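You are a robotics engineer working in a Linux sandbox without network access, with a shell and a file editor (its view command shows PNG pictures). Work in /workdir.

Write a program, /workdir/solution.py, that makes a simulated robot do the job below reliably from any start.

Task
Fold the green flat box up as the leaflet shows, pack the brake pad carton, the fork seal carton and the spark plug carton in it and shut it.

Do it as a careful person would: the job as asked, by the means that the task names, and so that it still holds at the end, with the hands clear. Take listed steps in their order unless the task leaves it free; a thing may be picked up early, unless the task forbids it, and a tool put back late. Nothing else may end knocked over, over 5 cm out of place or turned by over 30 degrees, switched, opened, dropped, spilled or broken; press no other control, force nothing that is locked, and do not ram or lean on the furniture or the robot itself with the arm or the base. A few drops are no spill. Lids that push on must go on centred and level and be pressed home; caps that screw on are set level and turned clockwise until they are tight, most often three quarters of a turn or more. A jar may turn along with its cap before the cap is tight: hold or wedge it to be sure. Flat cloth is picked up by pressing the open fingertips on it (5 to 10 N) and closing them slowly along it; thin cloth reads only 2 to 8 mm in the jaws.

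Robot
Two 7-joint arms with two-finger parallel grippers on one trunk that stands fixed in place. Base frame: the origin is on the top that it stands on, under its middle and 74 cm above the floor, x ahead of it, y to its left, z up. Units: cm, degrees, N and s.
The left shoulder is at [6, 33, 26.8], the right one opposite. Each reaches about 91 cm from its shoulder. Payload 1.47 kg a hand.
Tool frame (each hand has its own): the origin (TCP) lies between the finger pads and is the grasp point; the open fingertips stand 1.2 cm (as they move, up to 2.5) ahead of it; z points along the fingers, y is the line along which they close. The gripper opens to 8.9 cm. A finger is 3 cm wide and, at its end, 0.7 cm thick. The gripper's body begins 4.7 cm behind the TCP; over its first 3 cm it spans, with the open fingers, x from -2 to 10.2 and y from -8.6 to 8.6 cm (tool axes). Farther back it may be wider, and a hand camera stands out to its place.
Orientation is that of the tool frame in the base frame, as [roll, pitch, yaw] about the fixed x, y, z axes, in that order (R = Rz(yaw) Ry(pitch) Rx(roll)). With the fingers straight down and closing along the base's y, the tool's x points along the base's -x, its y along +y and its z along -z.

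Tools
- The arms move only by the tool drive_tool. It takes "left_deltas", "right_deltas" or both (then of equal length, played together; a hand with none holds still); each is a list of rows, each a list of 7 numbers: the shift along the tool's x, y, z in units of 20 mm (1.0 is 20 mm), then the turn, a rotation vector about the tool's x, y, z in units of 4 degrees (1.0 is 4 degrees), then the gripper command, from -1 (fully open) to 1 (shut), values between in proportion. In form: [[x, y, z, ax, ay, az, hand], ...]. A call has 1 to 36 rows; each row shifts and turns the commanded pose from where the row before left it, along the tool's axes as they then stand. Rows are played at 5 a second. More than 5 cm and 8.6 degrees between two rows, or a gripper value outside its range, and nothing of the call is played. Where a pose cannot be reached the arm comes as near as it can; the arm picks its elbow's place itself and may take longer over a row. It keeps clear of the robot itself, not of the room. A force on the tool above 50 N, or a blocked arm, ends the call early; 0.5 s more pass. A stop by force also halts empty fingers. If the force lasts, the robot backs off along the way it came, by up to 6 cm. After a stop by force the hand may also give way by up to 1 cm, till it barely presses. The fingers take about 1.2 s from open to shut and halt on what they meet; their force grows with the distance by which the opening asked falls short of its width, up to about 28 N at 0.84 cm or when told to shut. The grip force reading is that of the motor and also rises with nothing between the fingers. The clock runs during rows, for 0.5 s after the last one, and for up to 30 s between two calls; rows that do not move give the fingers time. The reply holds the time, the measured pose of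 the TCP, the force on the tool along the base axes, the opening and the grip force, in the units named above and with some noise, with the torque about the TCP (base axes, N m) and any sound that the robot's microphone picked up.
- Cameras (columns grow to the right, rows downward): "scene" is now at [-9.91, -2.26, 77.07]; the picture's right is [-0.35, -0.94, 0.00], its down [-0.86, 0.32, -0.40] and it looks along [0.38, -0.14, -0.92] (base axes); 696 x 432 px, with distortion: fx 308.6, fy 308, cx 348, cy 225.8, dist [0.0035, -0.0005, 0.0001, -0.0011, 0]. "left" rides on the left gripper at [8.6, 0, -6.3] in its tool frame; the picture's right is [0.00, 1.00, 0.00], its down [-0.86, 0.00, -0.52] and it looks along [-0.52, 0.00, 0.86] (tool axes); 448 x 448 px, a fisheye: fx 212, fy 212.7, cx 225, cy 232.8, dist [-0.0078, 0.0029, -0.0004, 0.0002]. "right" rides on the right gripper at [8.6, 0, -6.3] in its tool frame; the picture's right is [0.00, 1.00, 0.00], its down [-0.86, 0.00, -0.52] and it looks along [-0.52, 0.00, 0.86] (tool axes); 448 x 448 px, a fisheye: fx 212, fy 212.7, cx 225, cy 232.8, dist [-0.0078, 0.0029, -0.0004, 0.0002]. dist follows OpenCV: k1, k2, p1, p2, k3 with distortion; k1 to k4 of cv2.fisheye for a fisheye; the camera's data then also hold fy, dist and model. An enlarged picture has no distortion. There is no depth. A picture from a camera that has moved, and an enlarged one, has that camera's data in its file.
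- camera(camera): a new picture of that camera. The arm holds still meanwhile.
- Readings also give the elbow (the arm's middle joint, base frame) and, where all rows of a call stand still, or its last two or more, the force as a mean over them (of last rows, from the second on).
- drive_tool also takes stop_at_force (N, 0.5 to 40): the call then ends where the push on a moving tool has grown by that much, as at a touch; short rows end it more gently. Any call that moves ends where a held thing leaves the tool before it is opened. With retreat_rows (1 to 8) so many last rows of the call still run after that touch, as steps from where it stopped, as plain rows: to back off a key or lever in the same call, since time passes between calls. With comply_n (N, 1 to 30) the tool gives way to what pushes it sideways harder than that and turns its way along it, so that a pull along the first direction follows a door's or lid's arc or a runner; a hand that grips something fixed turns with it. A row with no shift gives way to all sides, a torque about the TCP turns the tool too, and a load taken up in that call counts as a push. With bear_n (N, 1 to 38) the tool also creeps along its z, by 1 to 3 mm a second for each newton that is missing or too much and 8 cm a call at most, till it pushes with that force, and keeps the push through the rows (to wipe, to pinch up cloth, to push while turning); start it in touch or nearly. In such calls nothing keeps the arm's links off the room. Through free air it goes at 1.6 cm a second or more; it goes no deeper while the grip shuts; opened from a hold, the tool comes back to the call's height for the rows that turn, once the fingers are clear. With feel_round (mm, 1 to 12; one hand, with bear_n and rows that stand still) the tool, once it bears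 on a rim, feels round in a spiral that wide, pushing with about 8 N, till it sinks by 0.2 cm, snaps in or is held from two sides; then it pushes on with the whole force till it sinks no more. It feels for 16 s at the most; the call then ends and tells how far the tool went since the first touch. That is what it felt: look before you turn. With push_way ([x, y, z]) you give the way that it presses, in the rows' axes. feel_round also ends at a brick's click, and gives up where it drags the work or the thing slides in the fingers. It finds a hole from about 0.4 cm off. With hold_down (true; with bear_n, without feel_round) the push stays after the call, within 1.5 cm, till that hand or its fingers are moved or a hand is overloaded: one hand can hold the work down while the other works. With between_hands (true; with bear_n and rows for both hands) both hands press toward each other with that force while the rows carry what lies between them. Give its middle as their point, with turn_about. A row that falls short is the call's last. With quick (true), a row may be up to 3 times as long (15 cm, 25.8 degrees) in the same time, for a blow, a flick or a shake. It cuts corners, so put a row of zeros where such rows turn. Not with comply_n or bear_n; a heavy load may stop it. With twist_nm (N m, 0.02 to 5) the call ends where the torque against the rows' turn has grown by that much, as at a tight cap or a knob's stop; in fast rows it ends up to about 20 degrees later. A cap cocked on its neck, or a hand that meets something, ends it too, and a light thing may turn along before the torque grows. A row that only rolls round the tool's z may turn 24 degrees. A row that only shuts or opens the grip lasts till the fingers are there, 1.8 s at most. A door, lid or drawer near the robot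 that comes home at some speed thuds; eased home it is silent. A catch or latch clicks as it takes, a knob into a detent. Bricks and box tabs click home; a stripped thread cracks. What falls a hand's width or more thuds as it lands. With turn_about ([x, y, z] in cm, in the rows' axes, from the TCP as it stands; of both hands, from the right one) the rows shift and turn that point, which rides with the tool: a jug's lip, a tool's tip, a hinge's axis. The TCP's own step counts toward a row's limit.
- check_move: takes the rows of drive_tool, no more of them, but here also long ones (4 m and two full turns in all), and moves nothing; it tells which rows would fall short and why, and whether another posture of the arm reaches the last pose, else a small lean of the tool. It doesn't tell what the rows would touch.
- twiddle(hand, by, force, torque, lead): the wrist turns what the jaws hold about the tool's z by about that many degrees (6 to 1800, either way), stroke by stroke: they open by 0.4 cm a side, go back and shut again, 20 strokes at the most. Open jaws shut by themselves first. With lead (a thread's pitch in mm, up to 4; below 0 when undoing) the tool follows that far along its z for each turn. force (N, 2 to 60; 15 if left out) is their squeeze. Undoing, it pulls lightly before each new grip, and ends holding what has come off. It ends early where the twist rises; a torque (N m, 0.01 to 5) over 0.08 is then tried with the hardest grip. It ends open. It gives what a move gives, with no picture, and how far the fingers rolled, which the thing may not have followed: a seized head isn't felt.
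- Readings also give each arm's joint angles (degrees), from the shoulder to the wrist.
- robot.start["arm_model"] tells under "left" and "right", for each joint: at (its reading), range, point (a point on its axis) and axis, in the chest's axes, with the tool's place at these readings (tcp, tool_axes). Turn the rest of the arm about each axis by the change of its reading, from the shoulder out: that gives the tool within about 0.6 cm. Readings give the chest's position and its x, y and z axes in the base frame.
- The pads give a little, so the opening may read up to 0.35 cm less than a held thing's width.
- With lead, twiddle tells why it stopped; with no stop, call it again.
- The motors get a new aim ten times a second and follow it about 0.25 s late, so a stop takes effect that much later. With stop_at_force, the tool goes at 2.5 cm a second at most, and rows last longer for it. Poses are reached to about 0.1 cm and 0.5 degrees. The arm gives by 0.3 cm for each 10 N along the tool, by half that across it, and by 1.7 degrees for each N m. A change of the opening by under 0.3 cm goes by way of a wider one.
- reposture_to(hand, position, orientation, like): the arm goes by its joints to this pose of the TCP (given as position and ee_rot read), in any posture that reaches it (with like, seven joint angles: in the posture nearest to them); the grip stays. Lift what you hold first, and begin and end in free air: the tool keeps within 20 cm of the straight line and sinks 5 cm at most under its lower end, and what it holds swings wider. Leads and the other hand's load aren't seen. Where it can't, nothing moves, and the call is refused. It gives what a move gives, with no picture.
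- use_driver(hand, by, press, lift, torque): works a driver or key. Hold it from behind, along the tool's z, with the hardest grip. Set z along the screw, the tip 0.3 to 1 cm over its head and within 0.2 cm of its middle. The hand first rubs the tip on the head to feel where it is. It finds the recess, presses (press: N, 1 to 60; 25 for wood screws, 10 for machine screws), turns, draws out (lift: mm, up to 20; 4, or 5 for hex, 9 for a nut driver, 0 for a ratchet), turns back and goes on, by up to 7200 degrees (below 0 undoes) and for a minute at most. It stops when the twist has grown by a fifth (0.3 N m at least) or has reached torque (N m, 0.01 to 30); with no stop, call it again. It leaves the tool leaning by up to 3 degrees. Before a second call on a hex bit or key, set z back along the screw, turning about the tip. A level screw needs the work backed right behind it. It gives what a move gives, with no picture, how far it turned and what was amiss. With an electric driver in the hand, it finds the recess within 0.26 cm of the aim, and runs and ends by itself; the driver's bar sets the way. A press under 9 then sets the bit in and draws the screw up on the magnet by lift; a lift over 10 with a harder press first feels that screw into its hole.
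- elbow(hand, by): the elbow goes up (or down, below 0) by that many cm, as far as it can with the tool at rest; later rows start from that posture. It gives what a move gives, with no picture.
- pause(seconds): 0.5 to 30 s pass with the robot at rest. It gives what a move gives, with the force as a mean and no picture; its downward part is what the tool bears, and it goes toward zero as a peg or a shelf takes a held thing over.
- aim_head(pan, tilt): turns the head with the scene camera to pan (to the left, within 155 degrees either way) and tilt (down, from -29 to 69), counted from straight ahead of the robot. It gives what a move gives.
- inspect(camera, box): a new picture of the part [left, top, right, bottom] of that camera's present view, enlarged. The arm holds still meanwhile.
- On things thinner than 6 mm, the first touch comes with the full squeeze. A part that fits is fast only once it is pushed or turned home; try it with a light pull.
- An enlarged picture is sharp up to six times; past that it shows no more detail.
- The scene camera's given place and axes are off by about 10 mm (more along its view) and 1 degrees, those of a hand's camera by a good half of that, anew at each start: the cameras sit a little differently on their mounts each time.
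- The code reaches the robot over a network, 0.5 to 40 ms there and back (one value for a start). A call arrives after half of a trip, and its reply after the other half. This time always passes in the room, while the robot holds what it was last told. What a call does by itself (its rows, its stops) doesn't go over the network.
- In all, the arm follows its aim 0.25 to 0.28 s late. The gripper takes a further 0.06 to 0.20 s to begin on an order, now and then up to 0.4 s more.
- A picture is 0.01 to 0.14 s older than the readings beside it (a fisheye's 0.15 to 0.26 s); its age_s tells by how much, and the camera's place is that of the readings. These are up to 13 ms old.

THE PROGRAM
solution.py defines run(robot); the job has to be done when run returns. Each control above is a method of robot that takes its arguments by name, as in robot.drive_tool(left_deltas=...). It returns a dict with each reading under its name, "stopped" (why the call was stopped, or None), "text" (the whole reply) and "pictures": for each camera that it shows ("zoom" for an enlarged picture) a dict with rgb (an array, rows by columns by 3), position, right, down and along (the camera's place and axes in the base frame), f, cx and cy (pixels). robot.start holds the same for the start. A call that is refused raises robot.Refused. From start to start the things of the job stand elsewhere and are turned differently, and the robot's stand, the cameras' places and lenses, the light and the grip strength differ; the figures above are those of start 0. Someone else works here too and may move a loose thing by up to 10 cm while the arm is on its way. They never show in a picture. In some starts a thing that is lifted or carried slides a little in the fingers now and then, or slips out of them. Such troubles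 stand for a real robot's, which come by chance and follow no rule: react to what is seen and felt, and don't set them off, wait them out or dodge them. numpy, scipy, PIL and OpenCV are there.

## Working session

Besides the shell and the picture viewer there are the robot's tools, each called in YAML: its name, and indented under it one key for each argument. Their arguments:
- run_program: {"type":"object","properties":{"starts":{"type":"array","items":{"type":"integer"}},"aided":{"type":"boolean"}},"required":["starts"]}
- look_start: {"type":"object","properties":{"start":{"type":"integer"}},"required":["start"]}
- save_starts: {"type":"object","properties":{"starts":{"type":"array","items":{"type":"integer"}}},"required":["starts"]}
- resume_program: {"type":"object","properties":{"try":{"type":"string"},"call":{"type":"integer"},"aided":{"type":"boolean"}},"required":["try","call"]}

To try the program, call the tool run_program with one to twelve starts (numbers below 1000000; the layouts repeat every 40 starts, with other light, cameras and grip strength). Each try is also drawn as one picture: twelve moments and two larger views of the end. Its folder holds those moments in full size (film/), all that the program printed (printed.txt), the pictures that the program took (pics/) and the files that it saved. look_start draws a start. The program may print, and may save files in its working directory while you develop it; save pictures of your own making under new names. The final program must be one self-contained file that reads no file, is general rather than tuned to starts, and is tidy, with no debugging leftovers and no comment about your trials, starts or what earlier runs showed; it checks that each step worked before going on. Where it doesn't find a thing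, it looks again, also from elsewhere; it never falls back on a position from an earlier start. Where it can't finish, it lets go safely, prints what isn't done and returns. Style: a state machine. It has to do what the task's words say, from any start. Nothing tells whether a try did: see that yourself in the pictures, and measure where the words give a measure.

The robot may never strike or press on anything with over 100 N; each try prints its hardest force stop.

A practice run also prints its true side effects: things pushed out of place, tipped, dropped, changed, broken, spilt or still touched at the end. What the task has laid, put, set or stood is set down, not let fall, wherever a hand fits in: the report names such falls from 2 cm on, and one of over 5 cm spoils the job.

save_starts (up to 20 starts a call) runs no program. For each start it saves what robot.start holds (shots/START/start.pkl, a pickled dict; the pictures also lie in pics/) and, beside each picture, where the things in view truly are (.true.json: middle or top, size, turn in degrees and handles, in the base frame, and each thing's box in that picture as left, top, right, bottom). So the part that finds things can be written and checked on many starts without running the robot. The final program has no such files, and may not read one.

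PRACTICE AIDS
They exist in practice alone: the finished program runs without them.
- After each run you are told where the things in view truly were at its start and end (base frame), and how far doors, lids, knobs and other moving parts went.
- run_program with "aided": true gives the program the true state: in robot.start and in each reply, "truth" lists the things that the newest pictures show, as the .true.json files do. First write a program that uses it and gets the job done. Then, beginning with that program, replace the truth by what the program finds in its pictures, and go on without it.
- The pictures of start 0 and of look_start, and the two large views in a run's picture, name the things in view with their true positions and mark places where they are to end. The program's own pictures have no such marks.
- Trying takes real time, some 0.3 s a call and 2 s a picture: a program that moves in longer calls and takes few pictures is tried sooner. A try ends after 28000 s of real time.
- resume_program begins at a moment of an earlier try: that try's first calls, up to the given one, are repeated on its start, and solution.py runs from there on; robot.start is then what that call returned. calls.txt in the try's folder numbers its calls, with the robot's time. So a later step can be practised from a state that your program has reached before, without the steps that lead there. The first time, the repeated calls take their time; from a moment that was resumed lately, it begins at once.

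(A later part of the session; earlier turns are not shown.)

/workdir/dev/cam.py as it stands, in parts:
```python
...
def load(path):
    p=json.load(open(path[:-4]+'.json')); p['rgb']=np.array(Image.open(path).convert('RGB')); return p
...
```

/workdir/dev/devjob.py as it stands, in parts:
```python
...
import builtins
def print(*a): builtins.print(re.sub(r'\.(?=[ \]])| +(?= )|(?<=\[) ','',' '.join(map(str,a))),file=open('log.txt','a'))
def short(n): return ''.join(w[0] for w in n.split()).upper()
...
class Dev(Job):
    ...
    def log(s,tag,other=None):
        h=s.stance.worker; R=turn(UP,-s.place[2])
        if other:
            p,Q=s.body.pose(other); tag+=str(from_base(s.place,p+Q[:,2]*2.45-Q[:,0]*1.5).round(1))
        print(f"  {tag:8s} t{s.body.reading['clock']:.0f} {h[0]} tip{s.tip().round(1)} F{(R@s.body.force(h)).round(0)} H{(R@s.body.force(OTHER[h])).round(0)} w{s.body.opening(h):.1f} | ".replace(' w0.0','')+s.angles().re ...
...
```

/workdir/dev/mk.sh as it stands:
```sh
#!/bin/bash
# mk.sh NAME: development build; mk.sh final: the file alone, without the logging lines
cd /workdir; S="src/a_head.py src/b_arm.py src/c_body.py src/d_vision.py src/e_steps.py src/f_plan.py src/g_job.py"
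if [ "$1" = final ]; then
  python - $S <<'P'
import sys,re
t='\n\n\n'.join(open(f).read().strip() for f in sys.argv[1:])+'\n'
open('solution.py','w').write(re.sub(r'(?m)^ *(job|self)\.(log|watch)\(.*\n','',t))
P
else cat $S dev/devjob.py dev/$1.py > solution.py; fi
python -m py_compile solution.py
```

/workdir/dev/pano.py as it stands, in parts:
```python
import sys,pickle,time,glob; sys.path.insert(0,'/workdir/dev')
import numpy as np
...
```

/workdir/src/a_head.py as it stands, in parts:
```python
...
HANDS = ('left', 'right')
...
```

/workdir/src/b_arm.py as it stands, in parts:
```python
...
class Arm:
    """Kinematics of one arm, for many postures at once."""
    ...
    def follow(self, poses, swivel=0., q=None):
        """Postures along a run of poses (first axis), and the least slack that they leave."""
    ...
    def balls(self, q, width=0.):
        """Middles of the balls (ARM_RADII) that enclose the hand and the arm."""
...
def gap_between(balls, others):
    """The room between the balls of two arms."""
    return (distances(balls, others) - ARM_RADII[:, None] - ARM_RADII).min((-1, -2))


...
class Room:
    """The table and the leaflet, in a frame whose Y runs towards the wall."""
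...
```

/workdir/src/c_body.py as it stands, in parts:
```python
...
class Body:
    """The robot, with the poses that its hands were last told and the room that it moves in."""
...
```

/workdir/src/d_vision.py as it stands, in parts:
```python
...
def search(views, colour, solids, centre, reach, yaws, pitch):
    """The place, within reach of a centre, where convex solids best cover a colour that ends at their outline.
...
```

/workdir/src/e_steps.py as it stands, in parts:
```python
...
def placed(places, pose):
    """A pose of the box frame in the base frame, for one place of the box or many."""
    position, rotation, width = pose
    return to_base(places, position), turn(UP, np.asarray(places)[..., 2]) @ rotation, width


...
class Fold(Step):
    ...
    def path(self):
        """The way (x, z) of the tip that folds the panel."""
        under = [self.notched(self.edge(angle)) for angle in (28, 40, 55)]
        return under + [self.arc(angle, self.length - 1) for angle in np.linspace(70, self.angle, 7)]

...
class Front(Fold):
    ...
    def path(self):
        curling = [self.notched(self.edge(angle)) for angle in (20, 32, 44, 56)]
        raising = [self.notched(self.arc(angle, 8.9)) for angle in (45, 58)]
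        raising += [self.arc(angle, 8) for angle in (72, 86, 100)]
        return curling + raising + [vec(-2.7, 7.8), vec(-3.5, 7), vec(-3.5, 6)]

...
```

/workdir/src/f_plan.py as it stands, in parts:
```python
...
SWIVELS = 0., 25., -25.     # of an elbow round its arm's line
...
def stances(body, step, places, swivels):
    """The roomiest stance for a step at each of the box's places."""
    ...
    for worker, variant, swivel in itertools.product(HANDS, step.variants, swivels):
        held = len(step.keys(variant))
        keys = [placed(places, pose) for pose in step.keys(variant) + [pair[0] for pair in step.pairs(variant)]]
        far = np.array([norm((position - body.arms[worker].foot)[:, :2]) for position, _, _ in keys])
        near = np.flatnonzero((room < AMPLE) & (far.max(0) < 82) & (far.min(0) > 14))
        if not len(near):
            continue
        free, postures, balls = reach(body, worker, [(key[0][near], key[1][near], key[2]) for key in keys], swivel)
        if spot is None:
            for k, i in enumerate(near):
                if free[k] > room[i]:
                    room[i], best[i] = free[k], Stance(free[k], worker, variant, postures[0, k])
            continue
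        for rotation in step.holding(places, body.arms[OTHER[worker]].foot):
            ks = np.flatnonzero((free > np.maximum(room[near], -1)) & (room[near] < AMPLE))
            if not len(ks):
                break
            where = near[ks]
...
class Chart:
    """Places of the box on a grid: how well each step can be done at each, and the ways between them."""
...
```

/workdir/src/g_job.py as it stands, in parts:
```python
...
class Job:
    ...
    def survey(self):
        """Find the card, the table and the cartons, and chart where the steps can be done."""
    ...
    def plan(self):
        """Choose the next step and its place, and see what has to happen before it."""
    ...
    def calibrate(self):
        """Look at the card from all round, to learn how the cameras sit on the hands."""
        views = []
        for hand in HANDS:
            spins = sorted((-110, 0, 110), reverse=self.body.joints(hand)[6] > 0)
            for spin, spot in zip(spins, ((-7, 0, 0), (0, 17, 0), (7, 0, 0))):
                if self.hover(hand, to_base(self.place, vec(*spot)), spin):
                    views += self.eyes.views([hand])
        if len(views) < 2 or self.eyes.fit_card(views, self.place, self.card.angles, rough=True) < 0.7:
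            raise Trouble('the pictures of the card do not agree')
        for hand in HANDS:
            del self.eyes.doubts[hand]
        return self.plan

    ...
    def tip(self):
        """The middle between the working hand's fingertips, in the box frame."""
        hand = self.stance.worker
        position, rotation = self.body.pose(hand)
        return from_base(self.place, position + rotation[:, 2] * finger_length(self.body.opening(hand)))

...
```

```bash
cd /workdir; for f in runs/074_*/log.txt; do grep -B5 -E "STOP.*passed its limit" $f | cut -c1-130 | sed "s|^|${f:14:2} |"; done | head -90; sed -n '/^class Fold/,/^class Wall/p' src/e_steps.py | head -190
```

```text
50  TEXT left hand out of reach, approached as far as the arm can: row 1 (row 1: the arm is stretched; short by 0.4 cm and 0.0 degree
50  TEXT left hand out of reach, approached as far as the arm can: row 2 (row 2: the arm is stretched; short by 0.3 cm and 0.0 degree
50  TEXT left hand out of reach, approached as far as the arm can: row 3 (row 3: the arm is stretched; short by 0.4 cm and 0.0 degree
50  TEXT left hand out of reach, approached as far as the arm can: row 3 (row 3: the arm is stretched; short by 0.5 cm and 0.0 degree
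50  prised t300 l tip[-14.8 0.1 1.1] F[-10 -2 -1] H[5 1 17] | d[0 0] LS=12
50  STOP in row 2 (right hand): passed its limit at 50 N 
50 --
50  fit#70 n2 q0.76 err[0 0] -0.5
50  gauge True LS 1/0
50  fit#70 n2 q0.76 err[0 0] -0.5
50  fit#70 n2 q0.76 [42.1 -44.2 -47.5] err[0 0] -0.5
50  fit#70 n2 q0.76 err[0 0] -0.5
50  STOP in row 6 (left hand): passed its limit at 50 N 
50 --
50  fit#92 n2 q0.78 err[0 0] -0.4
50  gauge True LS 1/0
50  fit#92 n2 q0.78 err[0 0] -0.4
50  fit#92 n2 q0.78 [42.2 -44.3 -47.4] err[0 0] -0.4
50  fit#92 n2 q0.78 err[0 0] -0.4
50  STOP in row 6 (left hand): passed its limit at 50 N 
66  fit#26 n6 q0.97 [41.4 -44.7 -59.9] err[0 0] 0.1
66 t202 r632 #126 == fold left side [41.4 -44.7 -59.9] 
66  fit#28 n2 q0.92 err[-0 0.1] 0.1
66  fit#30 n2 q0.85 err[-0.1 0.2] 0.1
66  edge t236 l tip[-15.1 -0.1 0 ] F[-11 1 4] H[5 1 18] | d[-0.1 0.2] 
66  STOP in row 3 (right hand): passed its limit at 50 N 
66 --
66  TEXT left hand out of reach, approached as far as the arm can: row 1 (row 1: the arm is stretched; short by 0.5 cm and 0.0 degree
66  TEXT left hand out of reach, approached as far as the arm can: row 2 (row 2: the arm is stretched; short by 0.3 cm and 0.0 degree
66  prised t327 l tip[-14.6 0.2 1.8] F[-9 -1 -1] H[5 -0 18] | d[0.1 0.2] LS=21
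66  set t332 l tip[-17.2 0.1 0.1] F[3 0 9] H[4 -1 18] | d[0.1 0.2] LS=6
66  felt 10.5 t340 l tip[-7.5 -0.1 1.6] F[-8 0 7] H[6 -0 16] | d[0.8 0.2] LBE=-7 LFE=-7 LS=138
66  STOP in row 2 (right hand): passed its limit at 50 N 
70  fit#30 n2 q0.87 err[0 0.1] 0.2
70  edge t223 l tip[-15.1 0.2 0 ] F[-11 2 4] H[4 1 15] | d[0 0.1] 
70  prised t229 l tip[-13.3 0.2 3.4] F[-8 1 2] H[6 0 14] | d[0.3 0.1] LS=44
70  set t233 l tip[-16.4 0.2 0.9] F[-0 1 0] H[7 0 14] | d[0.2 -0 ] LS=18
70  felt 12.1 t240 l tip[-7.3 -0.1 1.9] F[-11 0 6] H[6 -0 14] | d[0.3 0.1] LBE=-18 LFE=-18 LS=143
70  STOP in row 2 (right hand): passed its limit at 50 N 
75  fit#26 n6 q0.96 [39.7 -43.8 -53.5] err[-0 -0.1] 0.5
75 t204 r634 #127 == fold left side [39.7 -43.8 -53.5] 
75  fit#28 n2 q0.96 err[-0.1 -0 ] 0.4
75  fit#30 n2 q0.91 err[-0.1 0 ] 0.5
75  edge t234 l tip[-15.1 -0.1 0.1] F[-11 1 4] H[2 0 18] | d[-0.1 0 ] 
75  STOP in row 3 (right hand): passed its limit at 50 N 
75 --
75  lost 25 t312 l tip[-13.8 0 2.2] F[0 1 -0] H[5 -0 14] | d[0.2 -0 ] 
75  fit#48 n2 q0.89 err[-0.1 0 ] -0.4
75  gauge True LS 1/0
75  fit#48 n2 q0.89 err[-0.1 0 ] -0.4
75  edge t326 l tip[-15.1 0.1 0.1] F[-10 1 5] H[4 -0 17] | d[-0.1 0 ] 
75  STOP in row 3 (right hand): passed its limit at 50 N 
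75 --
75  fit#72 n2 q0.86 err[-0 -0.1] 0.4
75  edge t504 l tip[-15.1 0.1 0.1] F[-11 -1 4] H[4 -2 18] | d[-0 -0.1] 
75  prised t509 l tip[-13.6 0.1 3.3] F[-9 0 2] H[5 -1 20] | d[0.1 -0 ] LS=44
75  set t514 l tip[-16.3 -0.1 0.6] F[0 1 0] H[4 -2 20] | d[0.1 -0 ] LS=17
75  felt 9.7 t521 l tip[-7.4 0.2 2.1] F[-9 -2 6] H[6 -1 20] | d[0.1 -0 ] LBE=-15 LFE=-15 LS=142
75  STOP in row 2 (right hand): passed its limit at 50 N 
75 --
75 t536 r1265 #360 == fold left side [39.7 -39.4 -92.7] 
75  fit#80 n2 q0.93 err[-0 -0.1] 0.3
75  fit#82 n2 q0.89 err[-0.2 -0.1] 0.5
75  edge t580 l tip[-13 0 0.1] F[-2 -0 4] H[2 0 17] | d[-0.2 -0.1] LBE=-4 LFE=-4 LS=81
75  set t584 l tip[-16.3 0 0.7] F[-0 -1 -0] H[1 -1 17] | d[-0.2 -0.1] LS=77
75  STOP in row 8 (right hand): passed its limit at 50 N 
78  165 t1032 l tip[0.2 3.9 6.6] F[-2 4 6] H[-6 -0 12] | d[0.2 -0.1] L=70 LF=102
78  168 t1033 l tip[0.2 3.8 6.4] F[-1 5 5] H[-6 -0 12] | d[0.2 -0.1] L=73 LF=104
78  171 t1034 l tip[0.3 3.4 6.3] F[-1 6 6] H[-4 -1 12] | d[0.2 -0.1] L=75
78  174 t1034 l tip[0.3 3 6.2] F[0 8 8] H[-5 -1 12] | d[0.3 -0.2] LBE=94 L=77
78  entered t1034 l tip[0.3 3 6.2] F[0 8 8] H[-5 -1 12] | d[0.3 -0.2] 
78  STOP in row 1 (right hand): passed its limit at 50 N 
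class Fold(Step):
    """Fold a panel that lies flat: prise its edge off the table, then push it over its crease."""
    lean, bulk = 18., TIP       # of the working hand, and from the middle of its tips to their edge
    grip, brace = 11., 5.       # the push against the panel's edge, and the share of it that the hold takes
    prising = 0, 8, 16, 25, 34, 43      # far enough for the crease to take a set

    def __init__(self, name, crease, out, length, angle, hold):
        """The panel runs out from its crease towards an azimuth; it is bent to an angle from which it springs back."""
        self.name, self.crease, self.out, self.length, self.angle = name, vec(*crease, 0), out, length, angle
        self.hold, self.away, self.result = vec(*hold, CARD), out + 180, {name: 0.6 * (angle - 10)}
        self.enough = self.result[name] - 16
        self.grounded = [self.hold, self.crease + heading(out) * (length + 1.5)]

    def pose(self, variant, x, z, lean, width=0.):
        """Fingers with their innermost tip edge x out from the crease and z above the table."""
        out = heading(self.out)
        tip = self.crease + x * out + z * UP + (self.bulk + width / 2) * (out * cos(lean) - UP * sin(lean))
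        return fingers_at(tip, attitude(self.out, lean, variant), width)

    def corner(self, job):
        """Where (x, z) the innermost tip edge of the working hand is."""
        tip = job.tip() - self.crease
        lean = np.degrees(np.arccos(-job.body.pose(job.stance.worker)[1][2, 2].clip(-1, 1)))
        return vec(tip @ heading(self.out) - self.bulk * cos(lean), tip[2] + self.bulk * sin(lean))

    @staticmethod
    def arc(angle, radius):
        """Where a point of the panel's outer face is (x, z) at a fold angle."""
        return vec(radius * cos(angle) + CARD / 2 * sin(angle), CARD / 2 * (1 - cos(angle)) + radius * sin(angle))

    def edge(self, angle):
        """Where the panel's edge is (x, z) while it is prised up."""
        return self.arc(angle, self.length)

    def notched(self, edge):
        """Where the tip is (x, z) when the panel's edge sits firmly in the notch on the finger's back."""
        return np.maximum(edge * (1 - 0.4 / norm(edge)) - NOTCH * vec(sin(self.lean), cos(self.lean)), [-99, 0.45])

    def path(self):
        """The way (x, z) of the tip that folds the panel."""
        under = [self.notched(self.edge(angle)) for angle in (28, 40, 55)]
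        return under + [self.arc(angle, self.length - 1) for angle in np.linspace(70, self.angle, 7)]

    def keys(self, variant):
        path = self.path()
        return [self.pose(variant, self.length + 1.2, CLEAR, 0), self.pose(variant, self.length + 1.2, 0, 0),
                self.pose(variant, self.length + 1.2, 0.5, self.lean),
                self.pose(variant, *max(path, key=lambda point: point[1]), self.lean),
                self.pose(variant, *path[-1], self.lean)]

    def bite(self, job):
        """Wedge a corner of the shut fingers against the panel's edge and lift it by friction; tells if it slipped."""
        body, hand = job.body, job.stance.worker
        inward = -heading(self.out + job.place[2])
        position, rotation, _ = self.pose(job.stance.variant, self.length + 1.2, 0, 0)
        rotation = turn(heading(self.out + 90), -2) @ turn(heading(self.out), -2) @ turn(UP, 3) @ rotation
        job.approach([(position + 0.6 * UP, rotation, 0.)])
        job.work([(position - 0.1 * UP, rotation, 0.)], 0.15)
        body.press(hand, [(-UP, 3)])
        body.shift(hand, 1.2 * inward, 0.4)
        body.press(hand, [(-UP, 3), (inward, self.grip)], 1.8)
        job.log('edge')
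        if -body.force(hand) @ inward < 5:      # the edge stands off the table already
            return False
        for last, angle in zip(self.prising, self.prising[1:]):
            x, z = self.edge(angle) - self.edge(last)
            more = np.clip((self.grip + body.force(hand) @ inward) / STIFFNESS, -0.2, 0.4)
            body.shift(hand, z * UP + (more + 0.1 - x) * inward, 0.3)
            if -body.force(hand) @ inward < 1.5:
                job.log(f'lost {angle}')
                return last < 25
        job.log('prised')
        return False

    def ease_off(self, job):
        """Let the panel sink back gently."""
        x, z = self.corner(job)
        way = [(0, max(0.4, z / 2.5)), (1.2, 0.6)] if x > self.length - 1 else [(1.2, max(z, 0.6))]
        job.work([self.pose(job.stance.variant, self.length + out, height, 0) for out, height in way], 0.4)

    def resisted(self, job):
        """Whether the panel pushes back on the fingers, as it does when they hold it folded."""
        job.body.call('pause', seconds=1)
        force = np.array(job.body.reading[job.stance.worker + '_mean force'])
        back = heading(self.out + job.place[2]) * sin(self.angle) - UP * cos(self.angle)
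        job.log(f'felt {force @ back:.1f}')
        return force @ back > 1.5

    def prise(self, job):
        """Leave the panel's edge standing off the table; tells if that seemed to work."""
        slipped = self.bite(job)
        self.ease_off(job)
        return not slipped

    def sweep(self, job):
        """Get the fingers under the panel and take it along its path."""
        variant, path = job.stance.variant, self.path()
        job.approach([self.pose(variant, self.length + 1.2, 0.9, self.lean)])
        job.log('set')
        job.work([self.pose(variant, self.length + x, z, self.lean) for x, z in ((0.7, 0.3), (-0.4, 0.4))], 0.3)
        job.work([self.pose(variant, *point, self.lean) for point in path[:3]], 0.7)
        job.work([self.pose(variant, *point, self.lean) for point in path[3:]])

    def lift(self, job):
        """Prise and sweep until the panel is felt to have come along."""
        variant = job.stance.variant
        job.work([self.pose(variant, self.length + 1.2, CLEAR, 0)], 3)
        for again in range(4):
            if again:
                job.steady(self)
            if not self.prise(job):
                continue
            self.sweep(job)
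            if self.resisted(job):
                return
            job.work([self.pose(variant, *self.path()[-1] + [0.5, 2], self.lean),
                      self.pose(variant, 2, CLEAR + 2, self.lean),
                      self.pose(variant, self.length + 2, CLEAR + 2, 0)], 3)
        raise Trouble(f'the {self.name} did not come off the table')

    def perform(self, job):
        variant = job.stance.variant
        self.lift(job)
        x, z = np.clip(self.path()[-1] - self.corner(job), -0.5, 0.5)
        job.body.shift(job.stance.worker, x * heading(self.out + job.place[2]) + z * UP, 0.3)
        job.body.call('pause', seconds=5)
        job.log('held')
        back = [self.arc(angle, self.length - 0.5) for angle in np.linspace(self.angle - 15, self.angle / 2 - 3, 5)]
        job.work([self.pose(variant, *point, self.lean) for point in back + [vec(back[-1][0] + 1.4, CLEAR)]], 2)
        job.log('left')


class Ear(Step):
    """Sweep an ear of a raised side round its upright crease."""
    variants, weight = (0, 90, 180, -90), 10.

    def __init__(self, name, side, end):
        """Side and end are the signs of the ear's X and Y."""
        self.name, self.mirror = name, vec(side, end, 0)
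        self.angle, self.enough = (164, 82) if end > 0 else (150, 69)   # a back ear that sticks out jams the back wall
        self.result = {name: 0.61 * (self.angle - 10)}
        self.hold, self.away = vec(-2 * side, -2 * end, CARD), azimuth(-self.mirror)

    def pose(self, variant, angle, z=1.5):
        """Shut fingers against the ear's outer face at a fold angle."""
        rotation = attitude(variant)
        crease = vec(SIDE_X + 0.3, EAR_Y, 0) * self.mirror
        outward, behind = heading(angle + 90.) * self.mirror, heading(angle) * self.mirror
        bulk = np.abs(behind @ rotation[:, :2]) @ [1.5, 1.3] + CARD / 2
        return fingers_at(crease + 3.3 * outward + bulk * behind + z * UP, rotation)

    def keys(self, variant):
        return [self.pose(variant, -52, CLEAR), self.pose(variant, -52), self.pose(variant, self.angle)]

    def perform(self, job):
        variant, start = job.stance.variant, min(-52, job.card.angles[self.name] - 32)
        job.approach([self.pose(variant, start, z) for z in (CLEAR, 1.5)])
        job.work([self.pose(variant, angle) for angle in np.linspace(-30, self.angle, 12)], 1.8)
        job.body.call('pause', seconds=4)
        job.log('held')
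        job.work([self.pose(variant, angle) for angle in np.linspace(self.angle - 20, 65, 4)]
                 + [self.pose(variant, 65, CLEAR)], 3)
        job.log('left')


class Front(Fold):
    """Raise the front wall, roll its inner half over the ears and pinch the tabs into their slots."""
    grip, prising = 10., (0, 6, 14, 23, 33, 43, 48)
    curled, rolled = (52, 55, 45), (90, 78, 101)    # the three folds as they spring back, and before the tabs are home

    def __init__(self):
        super().__init__('front wall', (0, -WALL_Y), -90., 10.05, 160, (0, 3))
        self.result = dict.fromkeys(('front wall', 'wall top', 'inner wall'), 90.)
        self.enough = None      # the tabs are heard and the wall is felt

    def holding(self, places, foot):
        leaning = [attitude(places[:, 2] + self.away, 32, camera) for camera in (90, -90)]
        return leaning + super().holding(places, foot)

    def shapes(self):
        shapes = *itertools.product((1, 12, 26, 44, 52), (1, 20, 55), (1, 36, 52)), (90, 90, 90)
        return [dict(zip(self.result, shape)) for shape in shapes if shape[2] <= shape[1]]

    def edge(self, angle):
        return self.arc(min(angle, 4 + angle / 10), WALL) + self.arc(angle, self.length - WALL)

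    def path(self):
        curling = [self.notched(self.edge(angle)) for angle in (20, 32, 44, 56)]
        raising = [self.notched(self.arc(angle, 8.9)) for angle in (45, 58)]
        raising += [self.arc(angle, 8) for angle in (72, 86, 100)]
```

```bash
cd /workdir && grep -n -B6 -A3 -i "limit" runs/074_start70/calls.txt | cut -c1-330 | head -40; sed -n 1,6p runs/074_start70/calls.txt | cut -c1-250; grep -E "^fold: " runs/074_start70/log.txt runs/074_start75/log.txt | cut -c1-520; sed -n '/    def move/,/    def rise/p' src/c_body.py
```

```text
1 1.1 s pause
2 1.1 s camera
3 1.2 s camera
4 1.2 s camera
5 2.7 s aim_head
6 3.8 s pause
runs/074_start70/log.txt:fold: stopped in row 2 (right hand): the force on the tool passed its limit at 50 N (the readings are from after the stop); the commanded pose is now the measured one
runs/074_start75/log.txt:fold: stopped in row 3 (right hand): the force on the tool passed its limit at 50 N (the readings are from after the stop); the commanded pose is now the measured one
runs/074_start75/log.txt:fold: stopped in row 3 (right hand): the force on the tool passed its limit at 50 N (the readings are from after the stop); the commanded pose is now the measured one
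runs/074_start75/log.txt:fold: stopped in row 2 (right hand): the force on the tool passed its limit at 50 N (the readings are from after the stop); the commanded pose is now the measured one
runs/074_start75/log.txt:fold: stopped in row 8 (right hand): the force on the tool passed its limit at 50 N (the readings are from after the stop); the commanded pose is now the measured one
runs/074_start75/log.txt:fold: the tabs of the front wall did not click
    def move(self, hand, poses, step=3., carrying=False, **options):
        """Drive a hand through poses.

        Card that slides off a finger counts as a lost load with the robot, so unless the hand is
        carrying something, both hands take up their course again after such a stop."""
        course, other = self.course(hand, poses, step), OTHER[hand]
        while course:
            reply = self.call('drive_tool', **{hand + '_deltas': self.rows(hand, course[:36])}, **options)
            if not reply['stopped']:
                course = course[36:]
                continue
            held = self.aim[other]
            self.aim = {each: self.pose(each) for each in HANDS}
            row = re.search(r'row (\d+).*held thing left', reply['stopped'])
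            if carrying or options or not row:
                raise Trouble(reply['stopped'])
            self.move(other, [(*held, None)])
            course = self.course(hand, course[min(int(row[1]), len(course) - 1):], 4)

    def shift(self, hand, by, step=3., **options):
        self.move(hand, [(self.aim[hand][0] + by, None, None)], step, **options)

    def touch(self, hand, by, force, step=0.25):
        """Shift a hand slowly, but only until it meets something; tells if it did."""
        try:
            self.shift(hand, by, step, stop_at_force=force)
        except Trouble:
            return True
        return False

    def lag(self, hand):
        """What has to be added to a position for the hand to get there."""
        return self.aim[hand][0] - self.pose(hand)[0]

    def press(self, hand, pushes, limits=2.):
        """Creep, within limits, until the hand pushes along each way with its force; tells if it does."""
        ways, forces = (np.array(part, float) for part in zip(*pushes))
        gone, stiffness = np.zeros(len(ways)), np.full(len(ways), 30.)
        now = -ways @ self.force(hand)
        for _ in range(10):
            reached, free = np.abs(forces - now) < np.maximum(1.8, 0.15 * forces), np.abs(gone) <= limits
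            if (reached | ~free).all():
                return reached.all()
            steps = free * np.clip((forces - now) / stiffness, -0.6, np.where(now > 3, 0.6, 0.3))
            self.shift(hand, steps @ ways, 0.35)
            gone, before, now = gone + steps, now, -ways @ self.force(hand)
            learnt = (before > 3) & (np.abs(steps) > 0.1)
            stiffness[learnt] = np.clip((now - before)[learnt] / steps[learnt], 15, 120)
        return False

    def rise(self, hand, more=0., **options):
```

```bash
cd /workdir && export OMP_NUM_THREADS=1 OPENBLAS_NUM_THREADS=1 && cat > /tmp/gaps.py <<'E'
import sys,glob,pickle,re
exec(''.join(open(f'/workdir/src/{n}.py').read() for n in('a_head','b_arm')))
np.set_printoptions(precision=0,suppress=True,linewidth=200)
for run in sorted(glob.glob('/workdir/runs/074_*')+glob.glob('/workdir/runs/069_*')+glob.glob('/workdir/runs/068_*')):
    L=open(run+'/log.txt').read().split('\n'); blocks=[]; 
    for l in L:
        if ' == ' in l: blocks.append([l])
        elif blocks: blocks[-1].append(l)
    for b in blocks:
        if 'fold left side' not in b[0] and not ('fold' in b[0] and any('passed its limit' in l for l in b)): continue
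        k=None
        for l in b:
            m=re.match(r' *fit#(\d+)',l)
            if m: k=int(m[1])
            if ' tip[' in l: w=re.search(r't\d+ (.) tip',l)[1]; break
        else: continue
        d=pickle.load(open(f'{run}/shot{k-1:03d}.pkl','rb')); A={h:Arm(d['model'],h) for h in HANDS}; q={h:np.array(d['reading'][h+'_joint angles']) for h in HANDS}
        g=gap_between(A['left'].balls(q['left']),A['right'].balls(q['right']))
        print(run[-11:],b[0].split('== fold')[1][:32].ljust(32),w,'STOP' if any('passed its limit' in l for l in b) else '    ','R' if any('stretched' in l for l in b) else ' ',f'{g:4.1f}',q['left'],q['right'])
print(A['right'].low,A['right'].high)
E
python /tmp/gaps.py; sed -n '/def follow/,$p' src/b_arm.py
```

```text
068_start41  left side [29.3 -15.6 -52 ]     r         4.8 [  35.   50.   27.   84.    1.   68. -131.] [ 38. -18.  29. 154.  13.  43.  18.]
068_start44  left side [36.6 -39.1 -62.8]    l         7.8 [ 53.  37.  20.  86. -14.  59. 103.] [-48.  10.  26. 144.  14.  44. 119.]
068_start45  left side [37 -37.6 -90.7]      l        10.6 [  59.   37.    1.   84.   -1.   59. -120.] [-26.   4.   3. 152.  34.  38. -52.]
068_start51  left side [49.8 -26.9 50 ]      r         8.5 [ 31.  56.  25.  82.  -4.  23. -40.] [-38. -16.  28. 152.  11.  42.  21.]
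068_start53  left side [38.7 -39.1 -98.9]    l        11.3 [  56.   45.    3.   71.   -2.   65. -130.] [-27.   5.   3. 150.  37.  36. -48.]
068_start54  left side [35.8 -43.4 -66.5]    l         7.5 [ 56.  45.  20.  72. -15.  65. 100.] [-54.  12.  24. 142.  11.  45. 118.]
068_start59  left side [38.7 12.9 99.7]      r        12.2 [ 23.   4.   3. 154.  66.  19. -26.] [ 44.   8.  -4. 128.   1.  44.  29.]
068_start63  left side [41.4 -27.1 56.1]     r        12.0 [34. 55. 25. 77.  1. 44. 14.] [-39. -32.  26. 164.  18.  47.   4.]
068_start73  left side [37.8 -43 -74.9]      l         8.2 [ 52.  47.  22.  70. -17.  66. -91.] [-36.  12.   7. 140.  20.  45. 119.]
068_start73  lid [32.8 -28.8 -4.3]           l STOP   24.7 [ 34.  14.   8. 122.  25.  34. 107.] [-10. -11.   2. 163.  38.  35.  54.]
068_start73  lid [32.8 -29 -3.1]             l STOP   23.8 [ 34.  13.   8. 124.  26.  33. 108.] [-15. -26.   3. 158.  26.  54.  64.]
069_start46  left side [38.2 -46.4 -75.6]    l STOP R  7.9 [66. 55. -0. 53.  0. 72. 80.] [ -36.    8.   -2.  147.   48.   39. -140.]
069_start46  left side [38.2 -46.5 -75.5]    l STOP R  8.1 [66. 56.  1. 52. -1. 73. 82.] [ -48.    8.    9.  146.   45.   38. -138.]
069_start46  left side [38.2 -47 -75.6]      l      R  8.3 [66. 57.  1. 50. -1. 74. 81.] [ -52.    9.   12.  146.   44.   38. -138.]
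069_start46  left side [37.4 -36.8 -95.1]    l        10.9 [  56.   37.    3.   83.   -2.   60. -125.] [-27.   3.   6. 154.  38.  35. 131.]
069_start57  left side [30 -6.1 -41 ]        r         6.5 [  22.   35.   28.  109.    7.   56. -132.] [ 41.  -5.  31. 142.   4.  42.  20.]
069_start58  left side [35.4 -41 -62.2]      l         6.4 [ 56.  40.  20.  81. -14.  61. 106.] [-48.  10.  22. 144.  13.  45. -64.]
069_start60  left side [27.8 -17.2 -62.7]    r         4.6 [  22.   49.   35.   98.   23.   52. -120.] [ 36. -17.  30. 153.  12.  43.  28.]
069_start61  left side [35.9 -36.4 -92.7]    l        10.5 [  73.   35.  -17.   89.   11.   58. -130.] [  4.   1. -26. 156.  38.  36. -52.]
069_start62  left side [40.4 -39.6 -83.5]    l         9.6 [  59.   42.    1.   75.   -0.   62. -113.] [-22.  11.  -1. 142.  29.  42. 126.]
069_start68  left side [ 35.3 -39.3 -101.3]  l        11.1 [  72.   43.  -17.   76.   13.   63. -138.] [ -3.   0. -24. 157.  39.  35. 130.]
069_start71  left side [30.4 18.9 92.4]      r        12.1 [ 24. -11.  -4. 170.  61.  22. -36.] [ 58.   3.  -3. 134.   1.  43.  52.]
069_start76  left side [37.5 16.5 10.8]      r         6.6 [ -6.  19.  26. 131.   3.  50. -62.] [ 49.  13.  24. 122.  -7.  47. -24.]
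069_start76  lid [34.4 -19.6 1.4]            l STOP   24.7 [ 28.   2.   5. 137.  31.  33.  99.] [  8.  -6.   3. 159.  42.  30.  62.]
074_start50  left side [41.8 -44.1 -46.3]    l STOP R  5.8 [ 69.  55.   1.  52.  -1.  72. 114.] [ -35.   17.    4.  133.   31.   48. -144.]
074_start50  left side [41.8 -44.3 -46.4]    l STOP R  5.7 [ 69.  56.   1.  51.  -1.  73. -66.] [ -37.   17.    6.  133.   30.   48. -144.]
074_start50  left side [41.9 -44.5 -47.4]    l STOP R  5.7 [ 68.  57.   2.  50.  -2.  74. -67.] [ -38.   17.    7.  133.   30.   48. -143.]
074_start50  left side [38.2 -37.3 -96.9]    l        11.4 [  58.   39.   -1.   80.    1.   61. -130.] [-26.   4.   5. 152.  38.  35. 132.]
074_start66  left side [41.4 -44.7 -59.9]    l STOP R  6.6 [ 67.  54.   0.  56.  -0.  71. -83.] [ -30.   14.   -4.  138.   41.   44. -142.]
074_start66  left side [41.4 -45 -59.9]      l STOP R  6.6 [ 66.  54.   1.  54.  -1.  71. -83.] [ -30.   14.   -4.  138.   41.   45. -142.]
074_start66  left side [34.8 -36.6 -99.6]    l        11.5 [  72.   37.  -17.   86.   12.   59. -137.] [  3.  -2. -26. 159.  40.  34. 132.]
074_start69  left side [35.1 -39.4 -99.6]    l        10.8 [  72.   42.  -17.   77.   13.   63. -136.] [ -1.   1. -26. 156.  38.  36. -52.]
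074_start70  left side [37.6 -42.5 -60.8]    l STOP    7.5 [ 56.  45.  20.  73. -15.  64. 106.] [-51.  14.  24. 138.   9.  47. 118.]
074_start70  left side [38.4 -44 -60.1]      l         7.1 [ 58.  49.  18.  65. -14.  68. 106.] [-52.  16.  25. 135.   6.  48. 117.]
074_start72  left side [32 -13.2 -37.2]      r         7.4 [  29.   44.   26.   93.    6.   60. -125.] [ 40. -20.  28. 155.  13.  43.   3.]
074_start74  left side [34.8 -11.6 -31.3]    r         5.3 [  40.   41.    7.   94.   22.   61. -133.] [ 62. -16.   2. 154.   0.  42.   5.]
074_start75  left side [39.7 -43.8 -53.5]    l STOP    6.0 [ 69.  50.   1.  62.  -1.  68. 106.] [ -24.   13.   -8.  139.   39.   47. -146.]
074_start75  left side [39.9 -43.9 -53.4]    l STOP R  6.7 [ 69.  51.   1.  61.  -1.  69. 106.] [ -46.   13.   13.  139.   33.   44. -142.]
074_start75  left side [39.4 -38.5 -92.8]    l STOP   11.0 [  57.   42.    1.   76.   -1.   62. -124.] [-26.   7.   3. 148.  34.  38. -50.]
074_start75  left side [39.7 -39.4 -92.7]    l STOP   10.9 [  59.   44.   -1.   72.    1.   64. -125.] [-26.   8.   1. 146.  34.  39. -51.]
074_start75  left side [39.9 -40 -92.4]      l        10.9 [  59.   45.   -0.   70.    0.   65. -124.] [-30.   9.   5. 145.  32.  39. -50.]
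074_start77  left side [28.8 -17.7 -65.2]    r         5.3 [  24.   50.   32.   94.   23.   57. -122.] [  35.  -16.   27.  152.   11.   42. -151.]
074_start78  left side [36.3 -36.8 -92.9]    l        10.5 [  73.   36.  -17.   86.   12.   59. -130.] [  1.   2. -22. 155.  38.  37. 128.]
074_start78  lid [36 -27.2 -3 ]              l STOP   24.6 [ 29.  15.   8. 120.  25.  36. 105.] [ -8.  -5.   4. 157.  38.  34.  56.]
074_start79  left side [37.6 -37.5 -90.1]    l        10.2 [  58.   37.    3.   84.   -2.   59. -119.] [-25.   4.   3. 151.  34.  38. -52.]
[-175. -116. -175.   -3. -175.  -95. -175.] [175. 118. 175. 181. 175. 178. 175.]
    def follow(self, poses, swivel=0., q=None):
        """Postures along a run of poses (first axis), and the least slack that they leave."""
        fresh = q is None
        q = self.guess(*poses[0][:2], swivel) if fresh else q
        postures, slack = [], np.inf
        for position, rotation, *_ in poses:
            q, miss = self.solve(position, rotation, q, 6 if postures else 10)
            if not postures and fresh:
                q = np.concatenate([q[..., :6], wrap(q[..., 6:])], -1)
            limits = np.minimum(q - self.low, self.high - q).min(-1) - 4
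            stretched = np.minimum(q[..., 3] - 42, q[..., 5] - 6)      # elbow and wrist stay bent
            slack = np.minimum(slack, np.where(miss < 0.3, np.minimum(limits, stretched) / 3, -10 - miss))
            postures.append(q)
        return np.array(postures), slack

    def balls(self, q, width=0.):
        """Middles of the balls (ARM_RADII) that enclose the hand and the arm."""
        at, tool, points, axes = self.frames(q)
        shoulder, upper, elbow, wrist = (points[..., i, :] for i in (1, 2, 3, 5))
        links = [wrist - back * self.sense * axes[..., 4, :] for back in (0, 9, 18, 27)] + [elbow]
        links += [upper + share * (shoulder - upper) for share in (0.33, 0.67, 1)]
        spread = np.multiply.outer(width, np.outer(HAND_BALLS[:, 4], [0, 1, 0]))
        hand = at[..., None, :] + (HAND_BALLS[:, :3] + spread) @ tool.swapaxes(-1, -2)
        return np.concatenate([hand, np.stack(links, -2)], -2)


def gap_between(balls, others):
    """The room between the balls of two arms."""
    return (distances(balls, others) - ARM_RADII[:, None] - ARM_RADII).min((-1, -2))


@dataclass
class Room:
    """The table and the leaflet, in a frame whose Y runs towards the wall."""
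    yaw: float
    low: np.ndarray         # the table's corners
    high: np.ndarray
    leaflet: np.ndarray     # its place in the base frame
    feet: list              # where the arms stand

    def inside(self, points):
        """How far within the table's edge the points lie."""
        x, y, _ = np.moveaxis(spun(points, -self.yaw), -1, 0)
        return -beyond(np.maximum(self.low[0] - x, x - self.high[0]), np.maximum(self.low[1] - y, y - self.high[1]))

    def distance(self, points):
        """Distance from the wall with its window sill, the leaflet, the mast and the arms' feet."""
        x, y, z = np.moveaxis(points, -1, 0)
        wall = self.high[1] - points @ heading(self.yaw + 90.)
        sill = beyond(wall - 6.5, np.abs(z - 37.5) - 8.5)
        across, deep, _ = np.moveaxis(from_base(self.leaflet, points), -1, 0)
        leaflet = beyond(np.abs(across) - 21, np.maximum(0.45 * z - 0.89 * (deep + 9.6), z - 26.5))
        pole = np.hypot(0.965 * x + 0.26 * np.maximum(z - 8, 0), y) - 2.5
        plate = beyond(beyond(np.abs(x + 2.5) - 9.5, np.abs(y) - 3), np.abs(z - 9.2) - 1.3)
        feet = [beyond(np.hypot(x - foot[0], y - foot[1]) - 6.4, z - 20) for foot in self.feet]
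        return np.min([wall, sill, leaflet, pole, plate, beyond(np.hypot(x, y) - 4.8, z - 8), *feet], 0)

    def clearance(self, balls, level=0.):
        """The room that an arm leaves; all but the fingers keep above the level."""
        free = (self.distance(balls[..., :-2, :]) - ARM_RADII[:-2]).min(-1)
        own, other = (norm(balls[..., :-7, :] - balls[..., -1:, :] * [1, side, 1]) - ARM_RADII[:-7] - ARM_RADII[-1]
                      for side in (1, -1))      # the two shoulders
        above = balls[..., 4:, 2] - ARM_RADII[4:] - level + 3
        return np.min([free, own.min(-1) + 2, other.min(-1) - 2.5, above.min(-1)], 0)
```

```bash
cd /workdir && export OMP_NUM_THREADS=1 OPENBLAS_NUM_THREADS=1 && nproc && cat > /tmp/plans.py <<'E'
import sys,glob,pickle,re,time
sys.path.insert(0,'/workdir/dev')
src=''.join(open(f'/workdir/src/{n}.py').read() for n in('a_head','b_arm','c_body','d_vision','e_steps','f_plan','g_job'))
if sys.argv[1]=='soft':
    a="        if spot is None:\n            for k, i"
    assert a in src
    src=src.replace(a,"        free = np.minimum(free, 1 + (postures[..., 3].min(0) - 45) / 10)\n"+a)
exec(src)
np.set_printoptions(precision=0,suppress=True,linewidth=200)
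def short(n): return ''.join(w[0] for w in n.split()).upper()
for run in sys.argv[2:]:
    S=pickle.load(open(f'/workdir/runs/{run}/survey.pkl','rb'))
    class R: start={**S['start'],'pictures':{}}; pause=lambda s,**k:{**s.start}
    b=Body(R()); b.room=Room(*S['room'],[a.foot for a in b.arms.values()])
    ch=Chart(b,S['place']); out=f'{run} {sys.argv[1]}'
    for step,way in ch.plan([],S['place']):
        st=stances(b,step,way[-1][None],SWIVELS)[0]
        keys=[placed(way[-1],p) for p in step.keys(st.variant)]
        q=b.arms[st.worker].follow(keys,q=st.posture)[0]
        out+=(f' ->{way[-1]}' if len(way)>1 else '')+f' {short(step.name)}{st.worker[0]}({st.room:.1f},{q[:,3].min():.0f})'
    print(re.sub(r'\.(?=[ \]])| +(?= )|(?<=\[) ','',out),flush=True)
E
time (for r in 074_start50 074_start66 074_start75 069_start46; do for m in old soft; do python /tmp/plans.py $m $r & done; done; wait) 2>&1 | sort
```

```text
1
069_start46 old ->[37 -46 -75] LSl(3.7,55) ->[37 -37 -95] RSr(3.7,142) LFEl(4.3,67) RBEr(3.6,136) ->[34 -40 -35] RFEr(3.8,139) LBEl(3.7,60) FWr(3.1,158) RLWr(4.9,93) ->[37 -25 5] LLWl(4.0,142) LFl(3.5,146) Cl(6.8,66) Ll(2.9,71)
069_start46 soft ->[34 -40 -75] RSr(3.7,130) LSl(3.7,85) RFEr(3.6,155) ->[34 -34 -95] LFEl(4.3,83) RBEr(3.6,144) ->[37 -37 -15] LBEl(3.2,67) FWr(4.1,144) LLWl(4.4,120) ->[ 31 -22 -125] RLWr(5.1,146) LFr(4.3,90) Cl(5.0,86) Lr(3.5,99)
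074_start50 old ->[38 -40 -46] RSr(3.7,108) ->[38 -37 -96] LSl(3.7,79) LFEl(4.3,62) RBEr(3.6,134) ->[35 -34 -16] RFEr(3.8,136) LBEl(3.2,79) FWr(3.8,152) LLWl(4.6,127) ->[ 32 -22 -126] RLWr(6.0,145) LFr(4.5,88) Cl(5.3,84) Lr(3.8,97)
074_start50 soft ->[38 -40 -46] RSr(3.7,108) ->[35 -34 -96] LSl(3.7,92) LFEl(4.3,80) RBEr(3.6,142) ->[35 -34 -16] RFEr(3.8,136) LBEl(3.2,79) FWr(3.8,152) LLWl(4.6,127) ->[ 32 -22 -126] RLWr(6.0,145) LFr(4.5,88) Cl(4.9,84) Lr(3.8,97)
074_start66 old ->[38 -42 -60] LSl(3.7,69) ->[ 35 -36 -100] RSr(3.7,149) LFEl(4.3,72) RBEr(3.6,142) ->[35 -36 -20] RFEr(3.8,136) LBEl(2.7,72) FWr(3.8,151) LLWl(4.4,122) RLWr(3.5,97) ->[35 -24 0] LFl(3.8,147) Cl(4.3,72) Ll(3.5,74)
074_start66 soft ->[38 -42 -60] LSl(3.5,70) ->[ 35 -36 -100] RSr(3.7,149) LFEl(3.7,72) RBEr(3.6,142) ->[35 -36 -20] RFEr(3.8,136) LBEl(2.7,72) FWr(3.8,151) LLWl(4.4,122) RLWr(3.5,97) ->[35 -24 0] LFl(3.8,147) Cl(3.7,72) Ll(3.5,74)
074_start75 old ->[36 -41 -53] RSr(3.7,113) ->[33 -14 -33] LSr(3.4,157) LFEl(4.2,116) LBEl(3.6,131) RBEr(3.6,126) ->[33 -38 -13] RFEr(3.3,136) FWr(4.0,145) LLWl(4.3,120) RLWr(4.0,105) LFl(5.0,115) ->[39 -26 7] Cr(4.0,145) Ll(3.8,60)
074_start75 soft ->[36 -41 -53] RSr(3.7,113) ->[33 -14 -33] LSr(3.4,157) LFEl(4.2,116) LBEl(3.6,131) RBEr(3.6,126) ->[33 -38 -13] RFEr(3.3,136) FWr(4.0,145) LLWl(4.3,120) RLWr(4.0,105) LFl(5.0,115) ->[33 -23 -3] Cl(4.3,78) Ll(2.8,79)
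real	3m33.293s
user	6m39.971s
sys	0m15.936s
```

```bash
cd /workdir && export OMP_NUM_THREADS=1 OPENBLAS_NUM_THREADS=1 && python - <<'E'
import sys; sys.path.insert(0,'dev'); from ed import *
a="        if spot is None:\n            for k, i"
sub('src/f_plan.py',[(a,"        free = np.minimum(free, np.maximum(postures[..., 3].min(0) - 50, 5) / 6)    # a bent elbow is better\n"+a)])
E
cp -r src old/src_1425; bash dev/mk.sh final; awk 'length>120' solution.py; wc -l solution.py; grep -nE "print\(|open\(|pickle|truth|\.log\(|\.watch\(" solution.py; sed -n 1,30p solution.py; time python /tmp/rake72.py
```

```text
2244 solution.py
501:        self.logs = np.log(cv2.GaussianBlur(picture['rgb'].astype(np.float32), (0, 0), 0.6) + 4)
1697:                print(f'{state.__name__}: {trouble}')
1846:                print('not done:', step.name)
"""Fold a flat mailer box, pack three cartons in it and shut it, with two arms.

Units are cm, degrees and N. The box frame has its origin under the middle of the box's floor,
Y towards the lid and X to the right of that.
"""
import itertools
import re
from dataclasses import dataclass
from functools import cached_property

import cv2
import numpy as np
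from scipy import ndimage, sparse
from scipy.sparse.csgraph import dijkstra
from scipy.spatial.transform import Rotation

HANDS = ('left', 'right')
OTHER = {'left': 'right', 'right': 'left'}
UP = np.array([0., 0., 1.])


class Trouble(Exception):
    """A step did not work."""


# ---------------------------------------------------------------- geometry

def vec(*values):
    return np.array(values, float)

rake spark plug carton [19.1 25.9 43. ] [ 5.4 -4.5  0. ]
 -> [24.5 21.4 43. ] [array([24.1, 21.7, 11.5]), array([ 31.1, -31. ,  21. ])]
++++++. s:r b:r L(4). 12 []
real	0m40.196s
user	0m38.587s
sys	0m1.496s
```

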